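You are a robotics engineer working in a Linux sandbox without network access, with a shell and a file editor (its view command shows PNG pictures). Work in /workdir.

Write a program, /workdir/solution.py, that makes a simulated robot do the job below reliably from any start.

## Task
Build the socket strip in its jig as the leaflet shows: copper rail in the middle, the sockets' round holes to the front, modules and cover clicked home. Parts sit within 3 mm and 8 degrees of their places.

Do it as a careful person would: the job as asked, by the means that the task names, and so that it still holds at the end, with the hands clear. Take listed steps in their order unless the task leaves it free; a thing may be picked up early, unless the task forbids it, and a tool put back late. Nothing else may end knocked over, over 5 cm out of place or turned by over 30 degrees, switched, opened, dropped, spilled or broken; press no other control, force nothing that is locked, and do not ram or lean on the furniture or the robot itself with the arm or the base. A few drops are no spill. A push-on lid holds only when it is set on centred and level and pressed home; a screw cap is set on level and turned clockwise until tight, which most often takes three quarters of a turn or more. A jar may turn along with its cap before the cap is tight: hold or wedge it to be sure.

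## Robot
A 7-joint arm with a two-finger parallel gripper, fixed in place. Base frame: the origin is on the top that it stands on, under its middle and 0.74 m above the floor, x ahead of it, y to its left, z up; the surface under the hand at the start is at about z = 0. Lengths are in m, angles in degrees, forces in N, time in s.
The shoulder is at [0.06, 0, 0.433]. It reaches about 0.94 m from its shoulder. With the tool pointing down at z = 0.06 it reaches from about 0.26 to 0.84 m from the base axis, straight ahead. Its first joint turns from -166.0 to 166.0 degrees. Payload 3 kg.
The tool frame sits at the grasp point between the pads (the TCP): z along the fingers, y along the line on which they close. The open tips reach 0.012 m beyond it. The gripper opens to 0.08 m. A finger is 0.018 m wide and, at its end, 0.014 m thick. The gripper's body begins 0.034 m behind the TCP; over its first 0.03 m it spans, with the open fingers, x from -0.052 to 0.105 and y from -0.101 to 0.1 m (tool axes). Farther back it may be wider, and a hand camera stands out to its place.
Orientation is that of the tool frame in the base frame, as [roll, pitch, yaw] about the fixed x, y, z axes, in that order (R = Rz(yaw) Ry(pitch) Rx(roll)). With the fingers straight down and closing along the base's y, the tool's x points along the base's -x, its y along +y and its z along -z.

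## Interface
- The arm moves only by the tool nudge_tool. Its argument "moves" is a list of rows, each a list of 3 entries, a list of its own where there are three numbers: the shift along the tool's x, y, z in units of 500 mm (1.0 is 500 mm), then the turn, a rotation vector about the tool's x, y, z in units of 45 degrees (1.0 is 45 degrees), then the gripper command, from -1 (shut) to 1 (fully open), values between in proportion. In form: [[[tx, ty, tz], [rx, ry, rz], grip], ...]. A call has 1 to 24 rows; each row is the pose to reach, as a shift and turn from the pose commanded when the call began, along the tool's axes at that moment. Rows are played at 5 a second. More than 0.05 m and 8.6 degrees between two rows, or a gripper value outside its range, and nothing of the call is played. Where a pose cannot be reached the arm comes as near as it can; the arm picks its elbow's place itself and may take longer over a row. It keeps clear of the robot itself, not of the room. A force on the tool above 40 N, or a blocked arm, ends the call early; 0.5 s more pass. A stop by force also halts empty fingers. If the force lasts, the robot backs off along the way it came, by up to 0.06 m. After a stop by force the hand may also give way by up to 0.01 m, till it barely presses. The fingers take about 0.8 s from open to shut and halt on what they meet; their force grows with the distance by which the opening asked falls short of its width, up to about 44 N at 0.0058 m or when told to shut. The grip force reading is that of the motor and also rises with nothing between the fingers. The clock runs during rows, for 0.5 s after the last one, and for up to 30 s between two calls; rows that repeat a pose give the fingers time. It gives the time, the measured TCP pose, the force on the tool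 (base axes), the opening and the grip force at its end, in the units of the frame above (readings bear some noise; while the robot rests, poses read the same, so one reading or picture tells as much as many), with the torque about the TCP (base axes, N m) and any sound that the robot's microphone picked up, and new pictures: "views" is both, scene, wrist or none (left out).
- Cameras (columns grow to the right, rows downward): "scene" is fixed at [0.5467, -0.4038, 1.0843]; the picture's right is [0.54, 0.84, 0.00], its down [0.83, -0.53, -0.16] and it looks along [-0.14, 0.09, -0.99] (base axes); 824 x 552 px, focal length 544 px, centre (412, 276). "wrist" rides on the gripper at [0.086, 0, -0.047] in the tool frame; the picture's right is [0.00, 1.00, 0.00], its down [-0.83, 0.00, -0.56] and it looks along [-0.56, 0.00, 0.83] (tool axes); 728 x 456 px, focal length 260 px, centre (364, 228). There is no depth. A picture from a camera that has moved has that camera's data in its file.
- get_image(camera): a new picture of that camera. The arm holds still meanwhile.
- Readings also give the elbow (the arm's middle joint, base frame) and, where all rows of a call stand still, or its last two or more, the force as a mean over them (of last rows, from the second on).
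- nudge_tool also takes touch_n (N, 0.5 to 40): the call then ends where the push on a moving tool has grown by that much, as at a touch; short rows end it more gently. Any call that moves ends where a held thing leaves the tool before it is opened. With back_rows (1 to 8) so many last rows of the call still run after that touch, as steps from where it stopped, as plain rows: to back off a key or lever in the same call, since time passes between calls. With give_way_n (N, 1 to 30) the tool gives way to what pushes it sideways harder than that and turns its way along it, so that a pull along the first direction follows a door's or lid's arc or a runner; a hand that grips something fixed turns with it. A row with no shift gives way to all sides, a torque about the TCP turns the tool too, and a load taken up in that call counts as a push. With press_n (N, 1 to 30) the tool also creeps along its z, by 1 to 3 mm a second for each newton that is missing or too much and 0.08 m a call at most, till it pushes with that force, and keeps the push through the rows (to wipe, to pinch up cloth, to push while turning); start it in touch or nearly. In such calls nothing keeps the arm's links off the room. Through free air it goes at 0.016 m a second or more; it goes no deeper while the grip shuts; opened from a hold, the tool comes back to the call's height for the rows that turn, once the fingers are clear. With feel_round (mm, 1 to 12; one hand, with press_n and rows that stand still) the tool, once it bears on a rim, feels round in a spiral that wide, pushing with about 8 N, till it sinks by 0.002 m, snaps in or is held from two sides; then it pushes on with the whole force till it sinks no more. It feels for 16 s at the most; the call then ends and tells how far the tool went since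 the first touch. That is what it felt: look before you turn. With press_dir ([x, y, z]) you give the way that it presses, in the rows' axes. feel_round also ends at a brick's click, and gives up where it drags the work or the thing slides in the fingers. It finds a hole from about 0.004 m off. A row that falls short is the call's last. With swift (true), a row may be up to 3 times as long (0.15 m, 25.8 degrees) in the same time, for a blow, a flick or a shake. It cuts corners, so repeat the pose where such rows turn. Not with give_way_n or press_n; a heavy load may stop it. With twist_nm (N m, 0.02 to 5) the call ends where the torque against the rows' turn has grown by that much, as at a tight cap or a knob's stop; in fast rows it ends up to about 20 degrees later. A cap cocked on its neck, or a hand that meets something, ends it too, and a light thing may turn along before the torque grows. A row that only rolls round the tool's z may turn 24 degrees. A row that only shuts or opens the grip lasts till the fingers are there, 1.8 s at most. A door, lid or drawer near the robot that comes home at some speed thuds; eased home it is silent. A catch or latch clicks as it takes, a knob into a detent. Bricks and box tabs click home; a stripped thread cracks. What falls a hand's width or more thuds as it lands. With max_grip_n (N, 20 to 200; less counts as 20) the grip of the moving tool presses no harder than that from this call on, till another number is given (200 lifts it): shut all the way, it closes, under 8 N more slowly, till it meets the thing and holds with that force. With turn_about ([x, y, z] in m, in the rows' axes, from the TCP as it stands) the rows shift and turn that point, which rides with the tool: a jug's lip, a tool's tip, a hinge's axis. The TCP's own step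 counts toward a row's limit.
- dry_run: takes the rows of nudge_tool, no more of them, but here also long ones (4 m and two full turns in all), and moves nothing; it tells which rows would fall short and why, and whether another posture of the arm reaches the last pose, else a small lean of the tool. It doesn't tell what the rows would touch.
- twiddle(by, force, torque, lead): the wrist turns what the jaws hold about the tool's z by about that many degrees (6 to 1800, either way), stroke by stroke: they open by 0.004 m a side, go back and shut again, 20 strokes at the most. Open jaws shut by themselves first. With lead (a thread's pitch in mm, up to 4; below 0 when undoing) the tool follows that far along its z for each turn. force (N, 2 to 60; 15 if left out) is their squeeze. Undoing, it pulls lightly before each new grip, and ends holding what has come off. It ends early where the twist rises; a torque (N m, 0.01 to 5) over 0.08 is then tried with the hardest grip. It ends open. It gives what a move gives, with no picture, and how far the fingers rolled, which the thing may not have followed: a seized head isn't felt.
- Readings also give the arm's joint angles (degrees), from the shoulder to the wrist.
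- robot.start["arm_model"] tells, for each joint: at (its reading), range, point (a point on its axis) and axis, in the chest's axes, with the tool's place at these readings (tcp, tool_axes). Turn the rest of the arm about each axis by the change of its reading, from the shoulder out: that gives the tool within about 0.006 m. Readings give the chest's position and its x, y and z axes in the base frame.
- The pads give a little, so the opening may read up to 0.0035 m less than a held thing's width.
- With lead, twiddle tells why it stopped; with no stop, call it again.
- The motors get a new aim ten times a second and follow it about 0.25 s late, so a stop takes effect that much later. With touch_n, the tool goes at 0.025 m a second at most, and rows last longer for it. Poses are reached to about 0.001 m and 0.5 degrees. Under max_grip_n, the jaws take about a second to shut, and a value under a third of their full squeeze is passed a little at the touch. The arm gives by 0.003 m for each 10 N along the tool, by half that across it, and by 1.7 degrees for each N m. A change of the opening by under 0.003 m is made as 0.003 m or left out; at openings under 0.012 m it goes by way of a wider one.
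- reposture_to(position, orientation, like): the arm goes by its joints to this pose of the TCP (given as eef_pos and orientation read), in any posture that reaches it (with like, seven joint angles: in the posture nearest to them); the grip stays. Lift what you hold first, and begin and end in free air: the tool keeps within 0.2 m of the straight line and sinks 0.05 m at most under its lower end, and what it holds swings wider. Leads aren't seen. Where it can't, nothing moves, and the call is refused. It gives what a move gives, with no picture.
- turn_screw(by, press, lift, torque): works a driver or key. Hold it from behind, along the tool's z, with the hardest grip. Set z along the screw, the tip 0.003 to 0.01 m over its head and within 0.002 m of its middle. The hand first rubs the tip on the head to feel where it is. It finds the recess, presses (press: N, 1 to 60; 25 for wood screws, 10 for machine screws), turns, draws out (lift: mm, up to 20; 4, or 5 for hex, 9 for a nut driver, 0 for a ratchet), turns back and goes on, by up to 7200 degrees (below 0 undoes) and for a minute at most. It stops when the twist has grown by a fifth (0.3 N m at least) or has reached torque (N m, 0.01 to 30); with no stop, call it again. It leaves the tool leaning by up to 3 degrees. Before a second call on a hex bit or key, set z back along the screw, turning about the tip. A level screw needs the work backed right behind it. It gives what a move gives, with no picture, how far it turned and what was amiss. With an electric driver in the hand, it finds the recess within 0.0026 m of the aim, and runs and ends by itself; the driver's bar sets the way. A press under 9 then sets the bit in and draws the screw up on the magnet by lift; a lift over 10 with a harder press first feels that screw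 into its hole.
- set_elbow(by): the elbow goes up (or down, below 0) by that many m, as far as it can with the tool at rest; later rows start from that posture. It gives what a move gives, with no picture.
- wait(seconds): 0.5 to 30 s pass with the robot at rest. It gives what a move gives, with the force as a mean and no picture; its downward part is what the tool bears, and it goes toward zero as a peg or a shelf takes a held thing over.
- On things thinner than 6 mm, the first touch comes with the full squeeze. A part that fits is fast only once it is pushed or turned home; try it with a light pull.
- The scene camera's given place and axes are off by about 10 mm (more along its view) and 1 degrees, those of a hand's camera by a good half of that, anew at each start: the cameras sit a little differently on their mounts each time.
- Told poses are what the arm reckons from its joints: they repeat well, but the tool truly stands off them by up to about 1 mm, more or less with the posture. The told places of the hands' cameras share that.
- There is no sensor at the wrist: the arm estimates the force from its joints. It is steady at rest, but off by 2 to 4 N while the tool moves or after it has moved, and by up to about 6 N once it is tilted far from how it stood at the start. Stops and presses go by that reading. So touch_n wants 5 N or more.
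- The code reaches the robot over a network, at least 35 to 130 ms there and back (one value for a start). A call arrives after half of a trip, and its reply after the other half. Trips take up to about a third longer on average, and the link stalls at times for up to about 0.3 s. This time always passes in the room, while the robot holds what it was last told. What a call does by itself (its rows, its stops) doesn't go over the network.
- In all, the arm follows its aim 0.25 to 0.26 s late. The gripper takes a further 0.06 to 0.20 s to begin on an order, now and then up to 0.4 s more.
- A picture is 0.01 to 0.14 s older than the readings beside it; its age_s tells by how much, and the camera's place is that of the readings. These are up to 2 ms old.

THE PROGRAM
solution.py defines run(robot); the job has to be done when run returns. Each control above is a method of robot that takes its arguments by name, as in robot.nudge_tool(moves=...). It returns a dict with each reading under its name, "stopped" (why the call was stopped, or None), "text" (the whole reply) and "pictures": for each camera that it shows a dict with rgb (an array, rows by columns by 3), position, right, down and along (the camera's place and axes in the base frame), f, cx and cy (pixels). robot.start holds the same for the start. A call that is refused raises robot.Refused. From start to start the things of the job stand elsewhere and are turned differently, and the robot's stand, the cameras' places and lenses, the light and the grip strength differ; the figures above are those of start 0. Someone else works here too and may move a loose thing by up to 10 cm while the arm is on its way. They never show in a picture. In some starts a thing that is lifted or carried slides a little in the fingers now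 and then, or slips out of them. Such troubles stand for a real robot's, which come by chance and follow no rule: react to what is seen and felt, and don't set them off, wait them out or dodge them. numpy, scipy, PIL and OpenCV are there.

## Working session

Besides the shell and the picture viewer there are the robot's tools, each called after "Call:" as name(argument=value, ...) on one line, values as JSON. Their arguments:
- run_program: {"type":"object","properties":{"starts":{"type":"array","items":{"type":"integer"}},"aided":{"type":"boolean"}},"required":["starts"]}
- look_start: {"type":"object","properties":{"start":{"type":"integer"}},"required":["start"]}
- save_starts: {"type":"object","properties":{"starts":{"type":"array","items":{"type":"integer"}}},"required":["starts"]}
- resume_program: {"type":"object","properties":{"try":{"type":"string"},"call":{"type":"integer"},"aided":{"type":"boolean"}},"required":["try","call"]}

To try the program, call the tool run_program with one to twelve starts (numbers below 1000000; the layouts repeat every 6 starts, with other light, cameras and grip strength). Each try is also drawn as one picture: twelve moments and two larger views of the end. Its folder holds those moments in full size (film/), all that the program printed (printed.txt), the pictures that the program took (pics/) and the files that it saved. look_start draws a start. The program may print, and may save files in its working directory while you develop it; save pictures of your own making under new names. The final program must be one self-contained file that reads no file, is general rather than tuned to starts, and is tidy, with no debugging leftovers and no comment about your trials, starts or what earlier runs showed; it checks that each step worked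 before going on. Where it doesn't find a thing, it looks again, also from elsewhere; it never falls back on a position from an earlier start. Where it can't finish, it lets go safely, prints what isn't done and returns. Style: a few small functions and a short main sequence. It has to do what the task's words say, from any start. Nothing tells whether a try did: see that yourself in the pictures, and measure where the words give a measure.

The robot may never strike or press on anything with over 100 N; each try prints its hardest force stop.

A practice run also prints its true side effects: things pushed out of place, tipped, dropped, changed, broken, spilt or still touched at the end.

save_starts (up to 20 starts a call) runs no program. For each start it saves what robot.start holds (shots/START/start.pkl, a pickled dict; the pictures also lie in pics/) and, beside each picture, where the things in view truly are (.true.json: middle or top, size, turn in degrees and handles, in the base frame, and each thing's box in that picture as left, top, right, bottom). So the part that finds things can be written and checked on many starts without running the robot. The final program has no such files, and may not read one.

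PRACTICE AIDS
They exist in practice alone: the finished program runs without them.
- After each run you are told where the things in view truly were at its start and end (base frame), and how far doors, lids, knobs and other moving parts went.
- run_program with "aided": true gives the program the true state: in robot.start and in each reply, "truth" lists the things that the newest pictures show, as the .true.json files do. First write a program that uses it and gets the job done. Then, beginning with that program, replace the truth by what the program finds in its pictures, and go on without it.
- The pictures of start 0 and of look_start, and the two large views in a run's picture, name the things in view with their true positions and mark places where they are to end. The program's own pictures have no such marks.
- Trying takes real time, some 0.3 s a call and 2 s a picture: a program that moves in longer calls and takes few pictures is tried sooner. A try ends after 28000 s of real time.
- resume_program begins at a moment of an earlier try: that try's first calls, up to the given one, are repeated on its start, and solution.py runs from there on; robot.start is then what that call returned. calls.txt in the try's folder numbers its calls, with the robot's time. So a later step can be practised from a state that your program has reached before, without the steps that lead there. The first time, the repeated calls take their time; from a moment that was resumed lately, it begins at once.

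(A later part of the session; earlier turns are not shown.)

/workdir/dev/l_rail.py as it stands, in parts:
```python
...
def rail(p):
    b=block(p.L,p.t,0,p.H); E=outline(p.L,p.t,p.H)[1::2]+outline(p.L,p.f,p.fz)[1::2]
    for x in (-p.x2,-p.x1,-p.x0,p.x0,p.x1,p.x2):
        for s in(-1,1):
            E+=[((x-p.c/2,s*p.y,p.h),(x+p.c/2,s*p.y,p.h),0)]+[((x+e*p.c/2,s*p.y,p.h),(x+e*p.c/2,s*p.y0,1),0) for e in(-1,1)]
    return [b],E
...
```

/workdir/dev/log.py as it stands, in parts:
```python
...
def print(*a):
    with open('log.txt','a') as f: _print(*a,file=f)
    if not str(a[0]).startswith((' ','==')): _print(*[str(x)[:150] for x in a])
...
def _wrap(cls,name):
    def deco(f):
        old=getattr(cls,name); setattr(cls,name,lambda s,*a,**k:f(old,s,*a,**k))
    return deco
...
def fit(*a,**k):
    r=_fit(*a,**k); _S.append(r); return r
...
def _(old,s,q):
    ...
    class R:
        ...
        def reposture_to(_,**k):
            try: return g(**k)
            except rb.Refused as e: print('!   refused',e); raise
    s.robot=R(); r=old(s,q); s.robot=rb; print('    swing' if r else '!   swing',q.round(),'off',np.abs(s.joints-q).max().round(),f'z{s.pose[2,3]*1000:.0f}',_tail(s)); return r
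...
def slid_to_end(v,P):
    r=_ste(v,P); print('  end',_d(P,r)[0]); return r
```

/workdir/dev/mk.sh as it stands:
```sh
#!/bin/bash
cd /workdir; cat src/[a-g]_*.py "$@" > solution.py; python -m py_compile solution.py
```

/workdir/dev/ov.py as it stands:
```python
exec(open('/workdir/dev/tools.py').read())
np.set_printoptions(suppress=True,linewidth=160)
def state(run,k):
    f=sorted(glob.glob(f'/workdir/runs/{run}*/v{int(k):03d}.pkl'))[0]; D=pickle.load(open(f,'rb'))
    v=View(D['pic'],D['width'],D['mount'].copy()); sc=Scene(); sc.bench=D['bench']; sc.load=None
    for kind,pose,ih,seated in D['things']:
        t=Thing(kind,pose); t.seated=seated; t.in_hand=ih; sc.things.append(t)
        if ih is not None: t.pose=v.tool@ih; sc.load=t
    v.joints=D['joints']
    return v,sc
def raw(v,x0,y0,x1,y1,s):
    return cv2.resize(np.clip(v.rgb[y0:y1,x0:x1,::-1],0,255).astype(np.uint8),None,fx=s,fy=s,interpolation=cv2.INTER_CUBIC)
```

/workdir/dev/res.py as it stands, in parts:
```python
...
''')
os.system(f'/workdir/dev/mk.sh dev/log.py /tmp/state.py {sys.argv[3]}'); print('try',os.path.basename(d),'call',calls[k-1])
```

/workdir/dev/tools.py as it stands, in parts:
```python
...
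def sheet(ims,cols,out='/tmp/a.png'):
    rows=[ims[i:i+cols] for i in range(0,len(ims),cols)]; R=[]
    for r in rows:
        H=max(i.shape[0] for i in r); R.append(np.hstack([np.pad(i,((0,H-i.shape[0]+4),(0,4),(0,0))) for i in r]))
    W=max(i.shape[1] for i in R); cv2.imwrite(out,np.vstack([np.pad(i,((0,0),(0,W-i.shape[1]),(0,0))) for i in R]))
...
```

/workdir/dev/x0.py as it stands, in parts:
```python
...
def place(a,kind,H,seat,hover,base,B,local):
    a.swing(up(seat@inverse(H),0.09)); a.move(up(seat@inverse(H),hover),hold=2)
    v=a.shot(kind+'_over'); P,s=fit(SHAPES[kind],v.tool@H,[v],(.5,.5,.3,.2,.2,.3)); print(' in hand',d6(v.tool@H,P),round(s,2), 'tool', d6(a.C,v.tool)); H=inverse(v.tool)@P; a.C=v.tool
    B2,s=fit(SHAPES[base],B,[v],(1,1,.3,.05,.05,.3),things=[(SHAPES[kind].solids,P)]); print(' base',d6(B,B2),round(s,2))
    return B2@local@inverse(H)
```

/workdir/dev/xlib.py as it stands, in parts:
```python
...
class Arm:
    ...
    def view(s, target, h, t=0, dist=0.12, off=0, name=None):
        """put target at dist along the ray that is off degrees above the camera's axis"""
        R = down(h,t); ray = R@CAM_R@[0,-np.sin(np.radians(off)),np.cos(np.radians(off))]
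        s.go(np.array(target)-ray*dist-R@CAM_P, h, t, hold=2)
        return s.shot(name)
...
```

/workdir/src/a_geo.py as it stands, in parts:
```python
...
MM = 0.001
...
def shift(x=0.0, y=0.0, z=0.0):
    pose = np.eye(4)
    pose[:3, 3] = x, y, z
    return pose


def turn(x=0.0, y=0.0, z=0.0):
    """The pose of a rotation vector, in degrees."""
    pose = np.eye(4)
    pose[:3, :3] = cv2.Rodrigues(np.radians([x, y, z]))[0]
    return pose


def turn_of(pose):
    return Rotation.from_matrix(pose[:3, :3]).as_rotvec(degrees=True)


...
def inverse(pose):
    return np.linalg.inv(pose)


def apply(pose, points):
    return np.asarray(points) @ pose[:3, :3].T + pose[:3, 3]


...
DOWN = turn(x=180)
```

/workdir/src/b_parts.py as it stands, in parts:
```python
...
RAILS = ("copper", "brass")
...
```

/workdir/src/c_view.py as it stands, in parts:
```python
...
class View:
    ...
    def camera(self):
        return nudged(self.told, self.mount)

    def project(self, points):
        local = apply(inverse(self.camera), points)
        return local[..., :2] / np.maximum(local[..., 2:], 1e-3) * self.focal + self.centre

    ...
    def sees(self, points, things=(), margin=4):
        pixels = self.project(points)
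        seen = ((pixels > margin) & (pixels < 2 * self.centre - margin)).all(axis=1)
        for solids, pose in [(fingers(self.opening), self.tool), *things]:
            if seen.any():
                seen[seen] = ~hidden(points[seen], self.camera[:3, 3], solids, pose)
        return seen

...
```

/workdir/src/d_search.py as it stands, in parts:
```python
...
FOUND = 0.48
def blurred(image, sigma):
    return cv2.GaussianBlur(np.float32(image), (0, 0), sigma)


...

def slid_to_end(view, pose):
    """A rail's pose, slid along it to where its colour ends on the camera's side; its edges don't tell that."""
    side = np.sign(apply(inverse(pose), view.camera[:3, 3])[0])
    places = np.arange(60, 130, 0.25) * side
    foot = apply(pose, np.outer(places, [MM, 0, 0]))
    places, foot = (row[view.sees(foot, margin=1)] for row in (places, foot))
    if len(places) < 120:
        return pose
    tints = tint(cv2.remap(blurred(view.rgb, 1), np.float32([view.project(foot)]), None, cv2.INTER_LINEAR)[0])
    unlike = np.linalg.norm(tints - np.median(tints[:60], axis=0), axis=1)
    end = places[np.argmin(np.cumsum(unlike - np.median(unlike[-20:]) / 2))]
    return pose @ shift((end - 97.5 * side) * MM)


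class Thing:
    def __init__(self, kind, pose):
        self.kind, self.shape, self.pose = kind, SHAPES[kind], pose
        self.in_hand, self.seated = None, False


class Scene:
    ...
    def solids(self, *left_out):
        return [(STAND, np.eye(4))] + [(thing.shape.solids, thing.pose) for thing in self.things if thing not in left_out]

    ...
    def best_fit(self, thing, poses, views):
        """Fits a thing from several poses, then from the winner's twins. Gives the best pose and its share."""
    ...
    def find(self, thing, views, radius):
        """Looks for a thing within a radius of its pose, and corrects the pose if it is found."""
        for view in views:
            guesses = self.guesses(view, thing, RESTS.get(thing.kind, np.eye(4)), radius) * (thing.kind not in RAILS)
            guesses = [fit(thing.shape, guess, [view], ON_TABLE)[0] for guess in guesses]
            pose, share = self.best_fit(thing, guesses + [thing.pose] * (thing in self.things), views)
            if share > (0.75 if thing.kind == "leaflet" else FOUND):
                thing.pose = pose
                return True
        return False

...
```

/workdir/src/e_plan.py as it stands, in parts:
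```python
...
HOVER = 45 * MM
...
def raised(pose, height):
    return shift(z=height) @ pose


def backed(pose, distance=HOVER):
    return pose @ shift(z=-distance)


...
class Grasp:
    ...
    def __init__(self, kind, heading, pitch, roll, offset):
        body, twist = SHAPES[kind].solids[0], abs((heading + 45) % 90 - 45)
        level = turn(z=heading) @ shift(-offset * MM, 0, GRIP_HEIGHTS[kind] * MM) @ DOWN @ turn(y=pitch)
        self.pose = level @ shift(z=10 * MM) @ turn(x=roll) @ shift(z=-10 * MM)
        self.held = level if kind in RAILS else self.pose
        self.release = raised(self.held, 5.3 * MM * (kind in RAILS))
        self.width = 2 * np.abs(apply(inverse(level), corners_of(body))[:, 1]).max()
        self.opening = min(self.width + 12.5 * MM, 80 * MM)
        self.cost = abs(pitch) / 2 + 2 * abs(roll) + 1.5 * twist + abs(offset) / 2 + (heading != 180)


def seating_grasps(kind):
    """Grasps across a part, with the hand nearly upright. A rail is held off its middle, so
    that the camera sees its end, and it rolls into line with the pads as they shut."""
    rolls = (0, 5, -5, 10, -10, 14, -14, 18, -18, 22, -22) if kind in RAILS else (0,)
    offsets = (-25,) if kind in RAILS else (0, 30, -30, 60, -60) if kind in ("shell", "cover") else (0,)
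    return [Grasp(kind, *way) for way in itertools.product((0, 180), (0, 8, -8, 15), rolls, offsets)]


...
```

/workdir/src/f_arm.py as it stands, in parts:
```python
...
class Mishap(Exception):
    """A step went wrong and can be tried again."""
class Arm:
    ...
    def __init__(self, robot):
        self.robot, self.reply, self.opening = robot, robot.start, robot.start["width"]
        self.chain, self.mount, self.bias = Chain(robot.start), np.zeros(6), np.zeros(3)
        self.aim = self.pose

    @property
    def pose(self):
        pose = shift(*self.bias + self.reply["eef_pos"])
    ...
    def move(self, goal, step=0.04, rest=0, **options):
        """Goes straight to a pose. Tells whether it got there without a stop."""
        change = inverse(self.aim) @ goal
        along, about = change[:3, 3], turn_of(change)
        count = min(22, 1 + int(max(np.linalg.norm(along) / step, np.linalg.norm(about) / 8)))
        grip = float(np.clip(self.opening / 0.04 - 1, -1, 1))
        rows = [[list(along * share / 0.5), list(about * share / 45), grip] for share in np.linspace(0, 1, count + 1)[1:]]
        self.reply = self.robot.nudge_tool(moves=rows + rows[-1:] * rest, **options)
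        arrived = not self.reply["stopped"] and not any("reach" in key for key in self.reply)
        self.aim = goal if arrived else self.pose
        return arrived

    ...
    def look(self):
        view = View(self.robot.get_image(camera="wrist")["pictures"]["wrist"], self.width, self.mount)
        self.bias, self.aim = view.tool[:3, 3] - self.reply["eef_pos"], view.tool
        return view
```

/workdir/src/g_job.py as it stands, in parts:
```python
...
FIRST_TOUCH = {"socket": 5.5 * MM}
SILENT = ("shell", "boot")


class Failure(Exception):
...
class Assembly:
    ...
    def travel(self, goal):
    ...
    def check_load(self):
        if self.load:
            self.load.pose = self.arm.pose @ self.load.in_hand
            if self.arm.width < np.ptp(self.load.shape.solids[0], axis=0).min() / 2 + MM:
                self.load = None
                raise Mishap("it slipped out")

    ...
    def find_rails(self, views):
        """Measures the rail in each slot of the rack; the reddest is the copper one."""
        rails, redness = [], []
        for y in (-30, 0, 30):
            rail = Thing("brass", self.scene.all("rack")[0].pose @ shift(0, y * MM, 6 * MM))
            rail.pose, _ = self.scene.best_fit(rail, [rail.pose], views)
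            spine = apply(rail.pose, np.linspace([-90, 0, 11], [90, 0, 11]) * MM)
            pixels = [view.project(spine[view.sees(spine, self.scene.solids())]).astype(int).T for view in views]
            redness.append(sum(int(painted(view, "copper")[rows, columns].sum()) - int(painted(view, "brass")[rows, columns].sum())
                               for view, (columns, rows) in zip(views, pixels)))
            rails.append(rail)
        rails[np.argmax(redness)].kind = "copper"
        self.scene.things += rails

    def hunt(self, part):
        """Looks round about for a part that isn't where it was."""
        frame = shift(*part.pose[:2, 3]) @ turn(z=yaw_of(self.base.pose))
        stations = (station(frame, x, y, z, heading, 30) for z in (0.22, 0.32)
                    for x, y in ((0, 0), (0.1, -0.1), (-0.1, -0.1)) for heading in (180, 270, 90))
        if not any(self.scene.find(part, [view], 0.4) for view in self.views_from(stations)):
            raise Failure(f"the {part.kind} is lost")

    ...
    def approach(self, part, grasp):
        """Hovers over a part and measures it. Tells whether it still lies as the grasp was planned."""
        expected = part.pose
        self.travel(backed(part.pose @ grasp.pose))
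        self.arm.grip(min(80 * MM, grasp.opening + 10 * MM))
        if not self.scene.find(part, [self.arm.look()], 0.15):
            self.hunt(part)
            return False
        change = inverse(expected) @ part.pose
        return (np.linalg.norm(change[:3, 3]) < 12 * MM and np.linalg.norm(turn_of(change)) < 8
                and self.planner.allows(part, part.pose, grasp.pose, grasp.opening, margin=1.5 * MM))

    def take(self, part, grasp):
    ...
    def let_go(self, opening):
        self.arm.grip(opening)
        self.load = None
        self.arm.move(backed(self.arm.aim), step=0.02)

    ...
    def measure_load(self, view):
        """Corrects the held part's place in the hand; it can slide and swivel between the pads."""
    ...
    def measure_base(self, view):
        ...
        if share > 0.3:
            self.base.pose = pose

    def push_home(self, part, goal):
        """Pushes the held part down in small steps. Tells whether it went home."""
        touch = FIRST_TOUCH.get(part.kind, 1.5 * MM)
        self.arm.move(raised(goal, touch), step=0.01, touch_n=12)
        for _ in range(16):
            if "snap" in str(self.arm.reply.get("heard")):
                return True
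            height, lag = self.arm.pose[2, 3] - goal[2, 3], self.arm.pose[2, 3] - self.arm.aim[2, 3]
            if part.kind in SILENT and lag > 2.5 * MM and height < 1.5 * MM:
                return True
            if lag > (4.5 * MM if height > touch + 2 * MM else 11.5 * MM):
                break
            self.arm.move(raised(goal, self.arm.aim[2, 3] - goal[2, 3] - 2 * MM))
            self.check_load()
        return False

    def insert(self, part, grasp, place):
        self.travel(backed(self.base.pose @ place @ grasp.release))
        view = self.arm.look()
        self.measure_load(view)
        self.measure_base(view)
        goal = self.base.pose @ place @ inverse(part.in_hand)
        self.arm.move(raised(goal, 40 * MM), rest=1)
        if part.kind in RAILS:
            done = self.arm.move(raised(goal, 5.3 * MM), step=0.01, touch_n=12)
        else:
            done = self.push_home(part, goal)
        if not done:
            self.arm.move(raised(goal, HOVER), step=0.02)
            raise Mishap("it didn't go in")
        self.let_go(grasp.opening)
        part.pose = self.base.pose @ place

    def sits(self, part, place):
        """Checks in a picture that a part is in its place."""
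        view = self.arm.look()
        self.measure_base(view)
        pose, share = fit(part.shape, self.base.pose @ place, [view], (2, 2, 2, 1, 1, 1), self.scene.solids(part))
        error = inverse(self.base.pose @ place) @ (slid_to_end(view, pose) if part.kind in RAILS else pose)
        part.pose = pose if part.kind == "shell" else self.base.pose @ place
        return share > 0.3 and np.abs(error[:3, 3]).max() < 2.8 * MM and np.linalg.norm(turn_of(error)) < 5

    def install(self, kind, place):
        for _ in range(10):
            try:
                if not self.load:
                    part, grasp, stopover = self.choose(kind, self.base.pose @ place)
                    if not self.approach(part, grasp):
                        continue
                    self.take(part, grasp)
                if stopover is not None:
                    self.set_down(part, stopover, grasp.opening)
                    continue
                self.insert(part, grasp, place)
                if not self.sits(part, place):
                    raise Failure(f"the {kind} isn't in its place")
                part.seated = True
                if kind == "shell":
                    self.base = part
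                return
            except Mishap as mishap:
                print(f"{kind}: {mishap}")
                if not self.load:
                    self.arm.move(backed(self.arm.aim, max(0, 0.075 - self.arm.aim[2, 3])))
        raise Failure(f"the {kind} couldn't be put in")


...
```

Call:
resume_program(try="017_start14", call=105)

```text
start 14: the program ran to its end; ended at 250 s after 71 calls; force stops 0; side effects: strip socket1 is still touched; picture: runs/018_start14/film.png
truly, at the start (base frame, m): bottom shell middle [0.176, -0.364, 0.007], turned 2.0 degrees; brass rail middle [0.4, -0.13, 0.013], turned 0.0 degrees; copper rail middle [0.4, -0.1, 0.013], turned 0.0 degrees; brass rail middle [0.4, -0.16, 0.013], turned 0.0 degrees; cord boot middle [0.754, -0.121, 0.014], turned -6.0 degrees; socket module middle [0.13, -0.247, 0.018], turned -6.0 degrees; socket module middle [0.04, -0.205, 0.018], turned 8.0 degrees; socket module middle [0.256, -0.1, 0.018], turned 31.0 degrees; socket module middle [0.145, -0.152, 0.018], turned -6.0 degrees; switch module middle [0.684, -0.141, 0.019], turned 24.0 degrees; breaker module middle [0.759, -0.294, 0.02], turned 18.0 degrees; charger module middle [0.543, -0.143, 0.018], turned -8.0 degrees; surge module middle [0.658, -0.206, 0.018], turned -10.0 degrees; strip cover middle [0.609, -0.356, 0.016], turned 0.0 degrees; leaflet middle [0.421, 0.053, 0.133], turned 1.0 degrees
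truly, at the end (base frame, m): bottom shell middle [0.408, -0.25, 0.015], turned 0.0 degrees; brass rail middle [0.43, -0.265, 0.022], turned 0.0 degrees; copper rail middle [0.433, -0.25, 0.019], turned 0.0 degrees; brass rail middle [0.431, -0.235, 0.022], turned 0.0 degrees; cord boot middle [0.754, -0.121, 0.014], turned -6.0 degrees; socket module middle [0.363, -0.251, 0.044], turned 0.0 degrees; socket module middle [0.04, -0.205, 0.018], turned 8.0 degrees; socket module middle [0.256, -0.1, 0.018], turned 31.0 degrees; socket module middle [0.145, -0.152, 0.018], turned -6.0 degrees; switch module middle [0.684, -0.141, 0.019], turned 24.0 degrees; breaker module middle [0.759, -0.294, 0.02], turned 18.0 degrees; charger module middle [0.543, -0.143, 0.018], turned -8.0 degrees; surge module middle [0.658, -0.206, 0.018], turned -10.0 degrees; strip cover middle [0.609, -0.356, 0.016], turned 0.0 degrees; leaflet middle [0.421, 0.053, 0.133], turned 1.0 degrees
(0, 0, 0, 0, 0, 0) [([-0.1, -0.9, 9.1], -1.0), ([-0.1, -0.7, 6.4], 3.1), ([0.4, -0.6, 5.6], 8.8)] None
(0.7, 0, 0, 0, 0, 0) [([0.1, -0.5, 9.3], -1.0), ([0.4, -0.7, 6.5], 4.0), ([0.6, -0.6, 5.7], 9.5)] None
(-0.7, 0, 0, 0, 0, 0) [([-1.0, -0.9, 9.0], -0.4), ([-0.2, -0.5, 6.9], 3.8), ([-0.1, -0.6, 5.6], 11.0)] None
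(0, 0.7, 0, 0, 0, 0) [([-0.3, -0.2, 9.0], -0.5), ([-0.1, -0.6, 6.7], 4.1), ([0.0, -0.3, 5.6], 9.5)] None
(0, -0.7, 0, 0, 0, 0) [([-0.1, -1.4, 9.1], -1.1), ([0.1, -0.6, 6.3], 3.3), ([0.1, -0.7, 5.8], 9.7)] None
(0, 0, 0, 0, 0, 1) [([-0.4, -0.5, 9.1], -0.2), ([0.0, -0.7, 6.8], 3.9), ([0.3, -0.6, 5.8], 8.8)] None
(0, 0, 0, 0, 0, -1) [([-0.2, -0.5, 8.9], -0.8), ([0.1, -0.6, 6.9], 3.4), ([0.5, -0.4, 5.8], 8.1)] None
(0, 0, 0, 1, 0, 0) [([-0.4, -0.6, 9.0], 0.3), ([-0.1, -0.7, 6.4], 4.3), ([0.2, -0.5, 5.5], 10.6)] None
(0, 0, 0, -1, 0, 0) [([-0.6, -0.5, 9.2], -1.1), ([-0.3, -0.7, 6.5], 3.6), ([-0.2, -0.7, 5.8], 9.5)] None
(0, 0, 0, 0, 1, 0) [([-0.6, -0.3, 9.2], -0.6), ([0.0, -0.5, 6.7], 4.2), ([0.1, -0.4, 5.2], 8.7)] None
(0, 0, 0, 0, -1, 0) [([-0.1, -0.8, 9.2], -0.9), ([-0.1, -0.5, 6.8], 3.6), ([0.2, -0.8, 6.1], 8.9)] None
(1.4, 0, 0, 0, 0, 0) [([1.2, -0.6, 9.3], 0.4), ([1.2, -0.5, 6.6], 4.6), ([1.3, -0.4, 5.7], 9.9)] None
(-1.4, 0, 0, 0, 0, 0) [([-2.1, -0.8, 9.0], -1.7), ([-1.9, -0.8, 8.7], 7.2), ([-1.2, -1.3, 8.2], 14.5)] None
(0, 0, 0, 0, 0, 0) [([-0.6, -0.3, 9.1], -0.8), ([0.6, -0.3, 7.2], 5.2), ([0.6, -0.6, 5.2], 6.8)] None
```

```bash
cd /workdir; grep -h 'end \|  load' runs/017_start14/log.txt | head -10 | cut -c1-60; cat > /tmp/t4.py <<'E'
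exec(open('/workdir/dev/ov.py').read())
ims=[]
for run,k in (('017_start12',16),('017_start12',19),('017_start12',31),('017_start13',16),('017_start14',16),('017_start14',19),('017_start14',22)):
    v,sc=state(run,k); r=sc.load
    p,s=fit(r.shape,r.pose,[v],(1,.5,.5,.3,.3,.5),reaches=(5,3,1.5,1.5),axes=v.tool); q=slid_to_end(v,p)
    c=v.project(apply(q,[[-.0975,0,.006]]))[0].astype(int); x0,y0=c[0]-22,max(0,c[1]-40); S=4.5
    im=raw(v,x0,y0,x0+44,y0+110,S)
    im=np.clip(im.astype(float)*1.6,0,255).astype(np.uint8)
    for P,col in (([-97.5,2.2,0],(0,255,0)),([-97.5,-2.2,0],(0,255,0)),([-97.5,.6,13],(255,0,255)),([-97.5,-.6,13],(255,0,255)),([-89.5,2.2,12.6],(255,255,0)),([-89.5,-2.2,12.6],(255,255,0))):
        u=(v.project(apply(q,np.array([P])*MM))[0]-[x0,y0]+.5)*S-.5; cv2.circle(im,tuple(u.round().astype(int)),2,col,-1)
    ims.append(im); print(run,k,(inverse(r.pose)@q)[0,3]*1000,(apply(inverse(q),v.camera[:3,3])*1000).round(1))
sheet(ims,7)
E
OMP_NUM_THREADS=1 python /tmp/t4.py
```

```text
  load [ 0.1 -0.1 -0.4  0.   0.1 -0.1] [(0.57, [0.1, -0.1, -
  end 1.2
  load [ 0.8 -0.2  0.  -0.1 -0.  -0.1] [(0.67, [-0.4, -0.2, 
  end 2.2
  end -0.8
  load [-0.9 -0.2  0.  -0.  -0.  -0. ] [(0.53, [-0.2, -0.2, 
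  end 2.0
  end -5.2
  load [-5.1 -0.2  0.  -0.  -0.  -0. ] [(0.51, [0.2, -0.2, 0
  end 1.5
017_start12 16 3.7523370782768795 [-118.9   -1.3   71.2]
017_start12 19 -15.688714116537717 [-99.5  -1.3  71.3]
017_start12 31 0.31057862230954303 [-115.5   -1.4   71.1]
017_start13 16 -1.8237088561856019 [-106.9    6.2   62.6]
017_start14 16 0.8064667310902496 [-115.2   -1.    76.1]
017_start14 19 -0.9228115935024372 [-113.4   -0.9   76.1]
017_start14 22 -5.091698805987255 [-109.3   -0.8   76.1]
```

View /tmp/a.png

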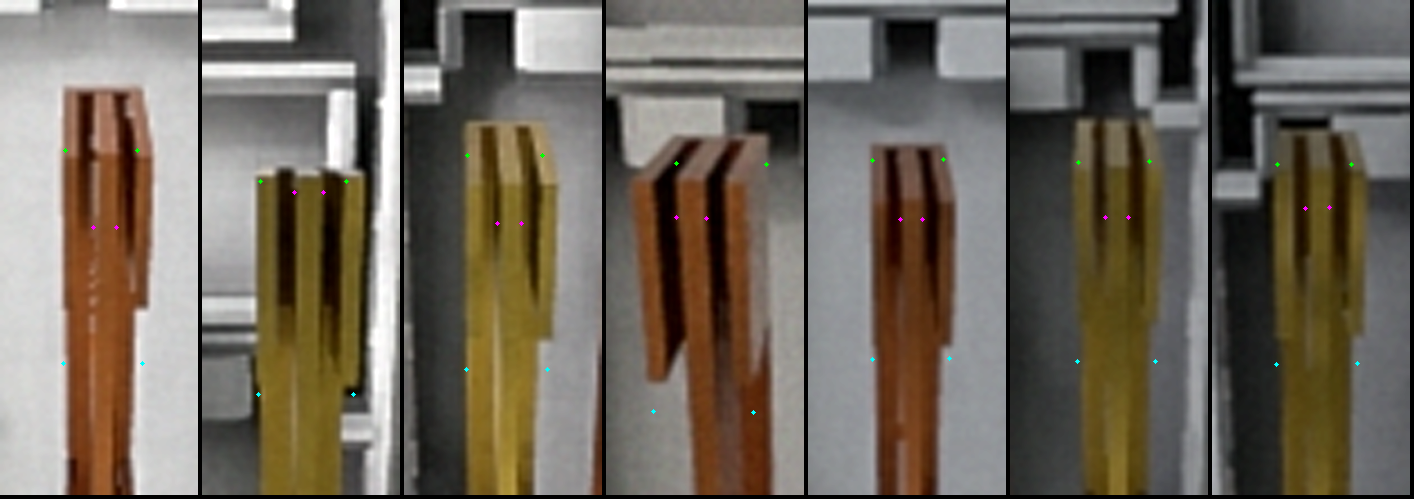

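```bash
cd /workdir; python - <<'E'
p='src/d_search.py'; s=open(p).read()
a=s.index("def slid_to_end"); b=s.index("class Thing:")
s=s[:a]+'''def slid_to_end(view, pose):
    """A held rail's pose, slid along it to where its colour ends against the grey shell; its long edges don't tell that."""
    side = np.sign(apply(inverse(pose), view.camera[:3, 3])[0])
    places = np.arange(65, 135, 0.1)
    places = places[view.sees(apply(pose, np.outer(places, [side * MM, 0, 0])), margin=1)]
    foot = np.array([view.project(apply(pose @ shift(y=y * MM), np.outer(places, [side * MM, 0, 0]))) for y in (-1, 0, 1)])
    red, _, blue = cv2.remap(blurred(view.rgb, 0.8), np.float32(foot), None, cv2.INTER_CUBIC).mean(axis=0).T
    warmth = np.log((red + 10) / (blue + 10))
    rough = places[np.argmax(np.cumsum(np.clip(warmth - np.median(warmth[-30:]) - 0.2, -0.15, 0.15)))]
    end = places[np.argmin(np.gradient(red - blue) * (np.abs(places - rough) < 1))]
    return pose @ shift((end - 97.5) * side * MM)


'''+s[b:]
open(p,'w').write(s)
E
OMP_NUM_THREADS=1 python /tmp/t4.py
```

```text
017_start12 16 0.002341471711797549 [-115.2   -1.3   71.2]
017_start12 19 -15.93871335190089 [-99.2  -1.3  71.3]
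017_start12 31 -1.4894109847589654 [-113.7   -1.4   71.1]
017_start13 16 -3.073705554438255 [-105.7    6.2   62.6]
017_start14 16 -0.24353172300012327 [-114.1   -1.    76.1]
017_start14 19 -3.372810836978546 [-111.    -0.9   76.1]
017_start14 22 -7.041698528319484 [-107.3   -0.8   76.1]
```

View /tmp/a.png

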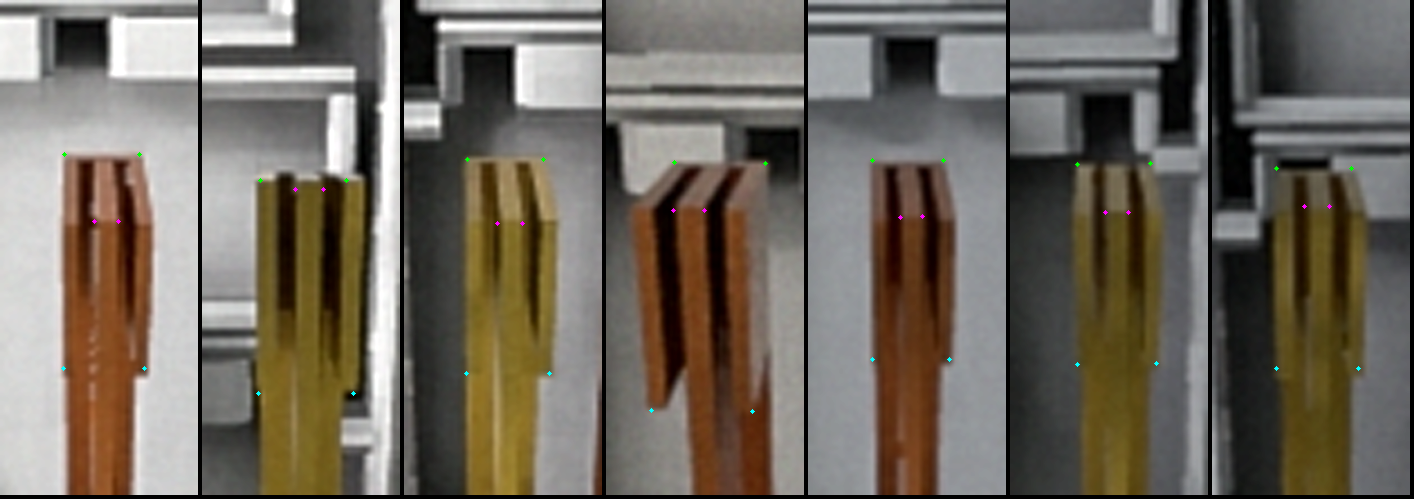

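```bash
cd /workdir; f(){ cut -c1-150 $1 | grep -v 'swing\|move take\|move grip\|move let_go\| look' ; }; f runs/017_start14/log.txt | sed -n '/== charger/,$p' | sed 's/move push_home//' | cut -c1-130 | grep -v 'find\|base'; python - <<'E'
p='src/g_job.py'; s=open(p).read()
s=s.replace("""            rail.pose, _ = self.scene.best_fit(rail, [rail.pose], views)
""","""            rail.pose, _ = self.scene.best_fit(rail, [rail.pose @ shift(x * MM) for x in range(-16, 17, 4)], views)
""")
s=s.replace("""        if not self.scene.find(part, [self.arm.look()], 0.15):
            self.hunt(part)
            return False
""","""        view, share = self.arm.look(), 0.0
        if part.kind in RAILS:
            pose, share = fit(part.shape, part.pose, [view], (0, 3, 0, 0, 0, 1), self.scene.solids(part), axes=part.pose)
        if share > FOUND:
            part.pose = pose
        elif not self.scene.find(part, [view], 0.15):
            self.hunt(part)
            return False
""")
a=s.index("    def push_home("); b=s.index("    def install(")
s=s[:a]+'''    def push_home(self, part, goal):
        """Pushes the held part down in small steps; the arm's lag tells the force. Tells whether it went home."""
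        touch = FIRST_TOUCH.get(part.kind, 1.5 * MM)
        self.arm.move(raised(goal, touch), step=0.01, touch_n=12)
        while not self.arm.snapped:
            height, lag = self.arm.pose[2, 3] - goal[2, 3], self.arm.pose[2, 3] - self.arm.aim[2, 3]
            if part.kind in SILENT and lag > 2.5 * MM and height < 1.5 * MM:
                return True
            if lag > (4.5 * MM if height > touch + 2 * MM else 10.5 * MM) or height < -8 * MM:
                self.arm.move(self.arm.aim, rest=3)
                self.arm.move(raised(goal, height), rest=2)
                return self.arm.snapped
            self.arm.move(raised(goal, self.arm.aim[2, 3] - goal[2, 3] - 2 * MM))
            self.check_load()
        return True

    def insert(self, part, grasp, place, nudge):
        self.travel(backed(self.base.pose @ place @ grasp.release))
        view = self.arm.look()
        self.measure_load(view)
        self.measure_base(view)
        goal = self.base.pose @ nudge @ place @ inverse(part.in_hand)
        self.arm.move(raised(goal, 40 * MM), rest=1)
        self.arm.snapped = False
        if part.kind in RAILS:
            done = self.arm.move(raised(goal, 5.3 * MM), step=0.01, touch_n=12)
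        else:
            done = self.push_home(part, goal)
        self.check_load()
        if not done:
            self.arm.move(raised(goal, HOVER), step=0.02)
            raise Mishap("it didn't go in")
        self.let_go(grasp.opening)
        part.pose = self.base.pose @ place

    def bed_rail(self, place, grasp):
        """Feels with the shut fingers whether both ends of a rail are down, and drags a high end off the wall under it."""
        middle = self.base.pose @ place @ shift(z=RAIL_TOUCH) @ turn(z=grasp.heading) @ DOWN
        self.arm.opening = 0
        for _ in range(4):
            heights = []
            for x in (-0.05, 0.05):
                self.arm.move(raised(middle @ shift(x), 12 * MM))
                self.arm.move(raised(middle @ shift(x), -1.5 * MM), step=0.005, rest=1)
                heights.append(self.arm.pose[2, 3] - middle[2, 3])
                self.arm.move(raised(middle @ shift(x), 12 * MM))
            if max(heights) < 2 * MM and np.ptp(heights) < 1.5 * MM:
                break
            self.arm.move(raised(middle, 12 * MM))
            self.arm.move(raised(middle, np.mean(heights) - 3.5 * MM), step=0.005)
            self.arm.move(self.arm.aim @ shift(np.sign(heights[0] - heights[1]) * 5 * MM), step=0.002)
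            self.arm.move(raised(self.arm.aim, 12 * MM))
        self.arm.move(raised(self.arm.aim, HOVER - 12 * MM))
        return max(heights) < 2 * MM

    def sits(self, part, place):
        """Checks in a picture that a part is in its place."""
        view = self.arm.look()
        self.measure_base(view)
        pose, share = fit(part.shape, self.base.pose @ place, [view], (2, 2, 2, 1, 1, 1), self.scene.solids(part))
        error = inverse(self.base.pose @ place) @ pose
        part.pose = pose if part.kind == "shell" else self.base.pose @ place
        return share > 0.3 and np.abs(error[:3, 3]).max() < 2.8 * MM and np.linalg.norm(turn_of(error)) < 5

'''+s[b:]
s=s.replace("""        for _ in range(10):
            try:""","""        nudges = itertools.cycle(NUDGES)
        for _ in range(12):
            try:""")
s=s.replace("""                self.insert(part, grasp, place)
                if not self.sits(part, place):""","""                self.insert(part, grasp, place, next(nudges))
                if kind in RAILS and not self.bed_rail(place, grasp) or not self.sits(part, place):""")
s=s.replace('SILENT = ("shell", "boot")','''SILENT = ("shell", "boot")
RAIL_TOUCH = 25.5 * MM
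NUDGES = [shift(x * MM, y * MM) for x, y in ((0, 0), (0, 0), (0.8, 0), (-0.8, 0), (0, 0.8), (0, -0.8))]''')
open(p,'w').write(s)
p='src/f_arm.py'; s=open(p).read()
s=s.replace("        self.aim = self.pose\n\n    @property\n    def pose","        self.aim, self.snapped = self.pose, False\n\n    @property\n    def pose")
s=s.replace("""        arrived = not""","""        self.snapped |= "snap" in str(self.reply.get("heard"))
        arrived = not""")
open(p,'w').write(s)
p='src/e_plan.py'; s=open(p).read()
s=s.replace("        self.held = level if","        self.heading = heading\n        self.held = level if").replace("offsets = (-25,)","offsets = (-28,)")
open(p,'w').write(s)
p='src/d_search.py'; s=open(p).read()
s=s.replace(" * (thing.kind not in RAILS)\n","\n")
open(p,'w').write(s)
p='dev/log.py'; s=open(p).read()
s=s.replace("'!   refused',e","'!   refused',str(e)")
s+='''@_wrap(Assembly,'bed_rail')
def _(old,s,*a):
    r=old(s,*a); print('  bed' if r else '! bed',r); return r
'''
open(p,'w').write(s)
E
cat > dev/l.sh <<'E'
#!/bin/bash
# compact view of a log: dev/l.sh RUN [from-pattern] [to-pattern]
sed -n "/${2:-.}/,/${3:-zzzz}/p" /workdir/runs/$1*/log.txt | grep -v '^    swing\|move take.*F[^s]*$\|move grip\|move let_go' | sed 's/move push_home//; s/ bias.*//; s/stopped=stopped in row/STOP/; s/ tilt 0.0//; s/-0\. /0 /g; s/  */ /g' | cut -c1-${W:-125}
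E
chmod +x dev/l.sh; dev/mk.sh dev/log.py
```

```text
== charger real 604s
  plan charger (544.1,-143.6,0.0) yaw -8.1 tilt 0.0 (180, 0, 0, 0)  0s
  load [-0.3 -0.1  0.1 -0.  -0.1  0.1] [(0.53, [-0.3, -0.1, 0.1, -0.0, -0.1, 0.1]), (0.58, [-0.5, -0.2, 0.9, -0.0, -1.3, 0.1])]
    move insert [-0.3  0.8 -0.1 -0.1  0.   0. ] t426 F[0.5, -0.9, 0.3] w37.3 g37.3
     [-0.4  0.1  0.1 -0.1  0.1  0. ] t428 F[0.9, -0.1, -0.5] w37.3 g36.4
     [-0.5 -0.2 -1.4 -0.1  0.   0. ] t429 F[0.4, 0.2, 2.1] w37.3 g36.8
     [-0.6 -0.3 -3.3 -0.1  0.1 -0.1] t430 F[-1.6, 1.1, 7.1] w37.3 g37.1
     [-0.7 -0.4 -5.2 -0.1  0.1 -0.2] t431 F[-3.5, 2.0, 12.3] w37.3 g37.3
     [-1.2 -0.5 -7.  -0.1  0.1 -0.2] t432 F[-4.7, 3.0, 16.8] w37.3 g36.6
     [-0.9 -0.4 -8.2 -0.2 -0.1 -0.2] t432 F[-6.2, 3.7, 19.8] w37.3 g36.7 heard=snap
  sits charger [-0.4 -0.1  0.1 -0.1 -0.2  0.1] 0.71
== surge real 636s
  plan surge (659.2,-206.6,0.0) yaw -9.8 tilt 0.0 (180, 0, 0, 0)  0s
  load [-0.1 -0.  -0.   0.1  0.  -0.1] [(0.55, [-0.1, -0.0, -0.0, 0.1, 0.0, -0.1]), (0.6, [-0.1, -0.1, -0.2, 0.1, 1.4, -0.1])]
    move insert [-0.2  0.3  0.1  0.  -0.3  0.1] t452 F[0.7, 0.3, -1.2] w37.3 g37.0
     [-0.4  0.2 -0.   0.  -0.3  0. ] t454 F[0.8, 0.7, 3.0] w37.3 g37.2 stopped=stopped in row 4: the force on the tool changed by 
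     [-0.5 -0.5 -1.9 -0.3  0.1  0. ] t455 F[1.0, 1.1, 5.6] w37.3 g37.1
     [-0.4 -0.5 -3.8 -0.1 -0.   0. ] t456 F[0.3, 1.1, 12.6] w37.3 g36.9
     [-0.2 -0.3 -4.8  0.2  0.1  0. ] t457 F[-1.7, 2.0, 14.5] w37.3 g37.6 heard=snap
  sits surge [-0.4 -0.1  0.9  0.2 -0.3 -0.1] 0.67
== switch real 667s
  plan switch (685.3,-141.9,0.0) yaw 23.7 tilt 0.0 (180, 0, 0, 0)  0s
  load [ 0.4 -0.1 -3.3  0.1 -0.9  0. ] [(0.29, [-0.9, -0.1, -0.4, 0.0, -0.1, 0.0]), (0.54, [0.4, -0.1, -3.3, 0.1, -0.9, 0.0])]
    move insert [ 0.4 -0.4 -0.2  0.1 -0.1 -0. ] t479 F[1.6, -0.3, -0.5] w29.4 g37.1
     [ 0.3 -0.6 -3.9  0.  -0.2  0.1] t481 F[0.9, 0.5, -0.3] w29.4 g36.7 stopped=stopped in row 4: the force on the tool changed by
     [-0.1  0.3 -0.   0.  -0.2  0.1] t482 F[1.2, 0.4, -0.8] w29.4 g36.6
     [ 0.1  0.2  0.2  0.  -0.2  0.1] t483 F[1.7, 0.5, -0.8] w29.4 g36.5
     [-0.1  0.1 -0.4 -0.3 -0.1  0.1] t485 F[1.2, 2.5, 10.8] w29.4 g37.0 heard=snap
  sits switch [-0.8 -0.2  1.1 -0.2  0.3 -0.1] 0.54
== breaker real 712s
  plan breaker (760.0,-294.3,0.0) yaw 16.9 tilt 0.0 (270, 0, 0, 0) via 3s
    move set_down [-0.3 -0.5 -0.1  0.2  0.1  0.1] t512 F[1.4, 0.2, -0.1] w19.2 g37.3
    move set_down [-0.6 -0.2 -0.9  0.2  0.   0.1] t514 F[1.4, 0.0, 1.3] w19.2 g37.7 stopped=stopped in row 3: the force on the too
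  plan breaker (168.8,-364.0,-0.1) yaw 2.0 tilt 0.2 (180, 0, 0, 0)  0s
  load [-0.3 -0.3  1.1 -0.   1.4  0.1] [(0.62, [0.5, -0.2, 0.6, -0.0, 0.0, 0.1]), (0.79, [-0.3, -0.3, 1.1, -0.0, 1.4, 0.1])]
    move insert [-0.1  0.1  0.  -0.  -0.   0.1] t532 F[1.9, 0.6, -1.6] w27.3 g36.9
     [ 0.5 -0.  -0.2 -0.  -0.   0.1] t534 F[0.7, 1.1, 0.2] w27.3 g37.3
     [ 0.1 -0.1 -1.7 -0.  -0.   0.1] t535 F[-0.9, 2.0, 10.5] w27.3 g36.9
     [-0.2 -0.  -2.8 -0.1  0.3 -0. ] t536 F[-0.5, 2.2, 10.6] w27.3 g36.9 heard=snap
  sits breaker [-0.5 -0.1  1.   0.1 -0.1 -0.1] 0.77
== boot real 777s
  plan boot (768.1,-122.9,0.0) yaw -6.1 tilt 0.0 (180, 0, 0, 0)  0s
  load [ 0.2 -0.1 -0.   0.   0.   0. ] [(0.26, [0.2, -0.1, -0.0, 0.0, 0.0, 0.0]), (0.29, [0.4, -0.1, -0.3, 0.0, 1.0, 0.0])]
    move insert [-0.3  0.2  0.4 -0.1 -0.1 -0. ] t560 F[1.1, 0.7, -0.9] w14.0 g37.2
     [ 0.1 -0.1  0.2 -0.1 -0.1 -0. ] t562 F[1.4, 0.8, 0.2] w14.0 g36.7
     [-0.1  0.2 -0.1 -0.1 -0.1 -0. ] t563 F[0.7, 0.7, 4.4] w14.0 g36.8
     [-0.2  0.2 -2.1 -0.1 -0.1 -0. ] t564 F[0.8, 0.8, 6.6] w14.0 g36.9
     [-0.2  0.1 -4.   0.  -0.1 -0. ] t564 F[0.2, 1.5, 12.8] w14.0 g36.7
  sits boot [-0.7  0.   0.5  0.1 -0.3 -0.2] 0.35
== cover real 819s
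  plan cover (610.2,-356.3,0.0) yaw -0.5 tilt 0.0 (180, 0, 0, 0)  0s
  load [-0.5 -0.2  0.3  0.1 -0.2 -0.1] [(0.57, [-0.5, -0.2, 0.3, 0.1, -0.2, -0.1]), (0.57, [-0.5, -0.2, 0.3, 0.1, -0.2, -0.1])]
    move insert [ 0.1  0.2  0.5 -0.   0.   0.2] t586 F[1.8, -0.4, -1.8] w57.8 g36.5
     [-0.4 -0.1  0.  -0.   0.   0. ] t588 F[1.9, 0.1, -1.2] w57.8 g37.5
     [-0.5 -0.3 -1.5 -0.1  0.  -0.2] t589 F[1.8, 1.0, 2.2] w57.8 g37.1
     [-0.8 -0.4 -3.3 -0.1 -0.1 -0.1] t589 F[2.7, 2.7, 8.1] w57.8 g37.0
     [-0.9 -0.5 -5.2 -0.1 -0.2 -0.1] t590 F[-0.8, 1.5, 12.2] w57.8 g36.9
     [-0.8 -0.6 -7.1 -0.  -0.3 -0.2] t591 F[-1.5, 0.8, 17.1] w57.8 g37.3
     [-0.6 -0.6 -8.2 -0.1 -0.3 -0.2] t592 F[-3.0, 2.2, 21.6] w57.8 g36.9 heard=snap
  sits cover [-0.   0.3  0.1  0.2  0.1  0.2] 0.82
    move run [ 0.4  0.2  1.   0.1 -0.  -0. ] t597 F[0.5, 0.5, -1.0] w69.7 g0.1
```

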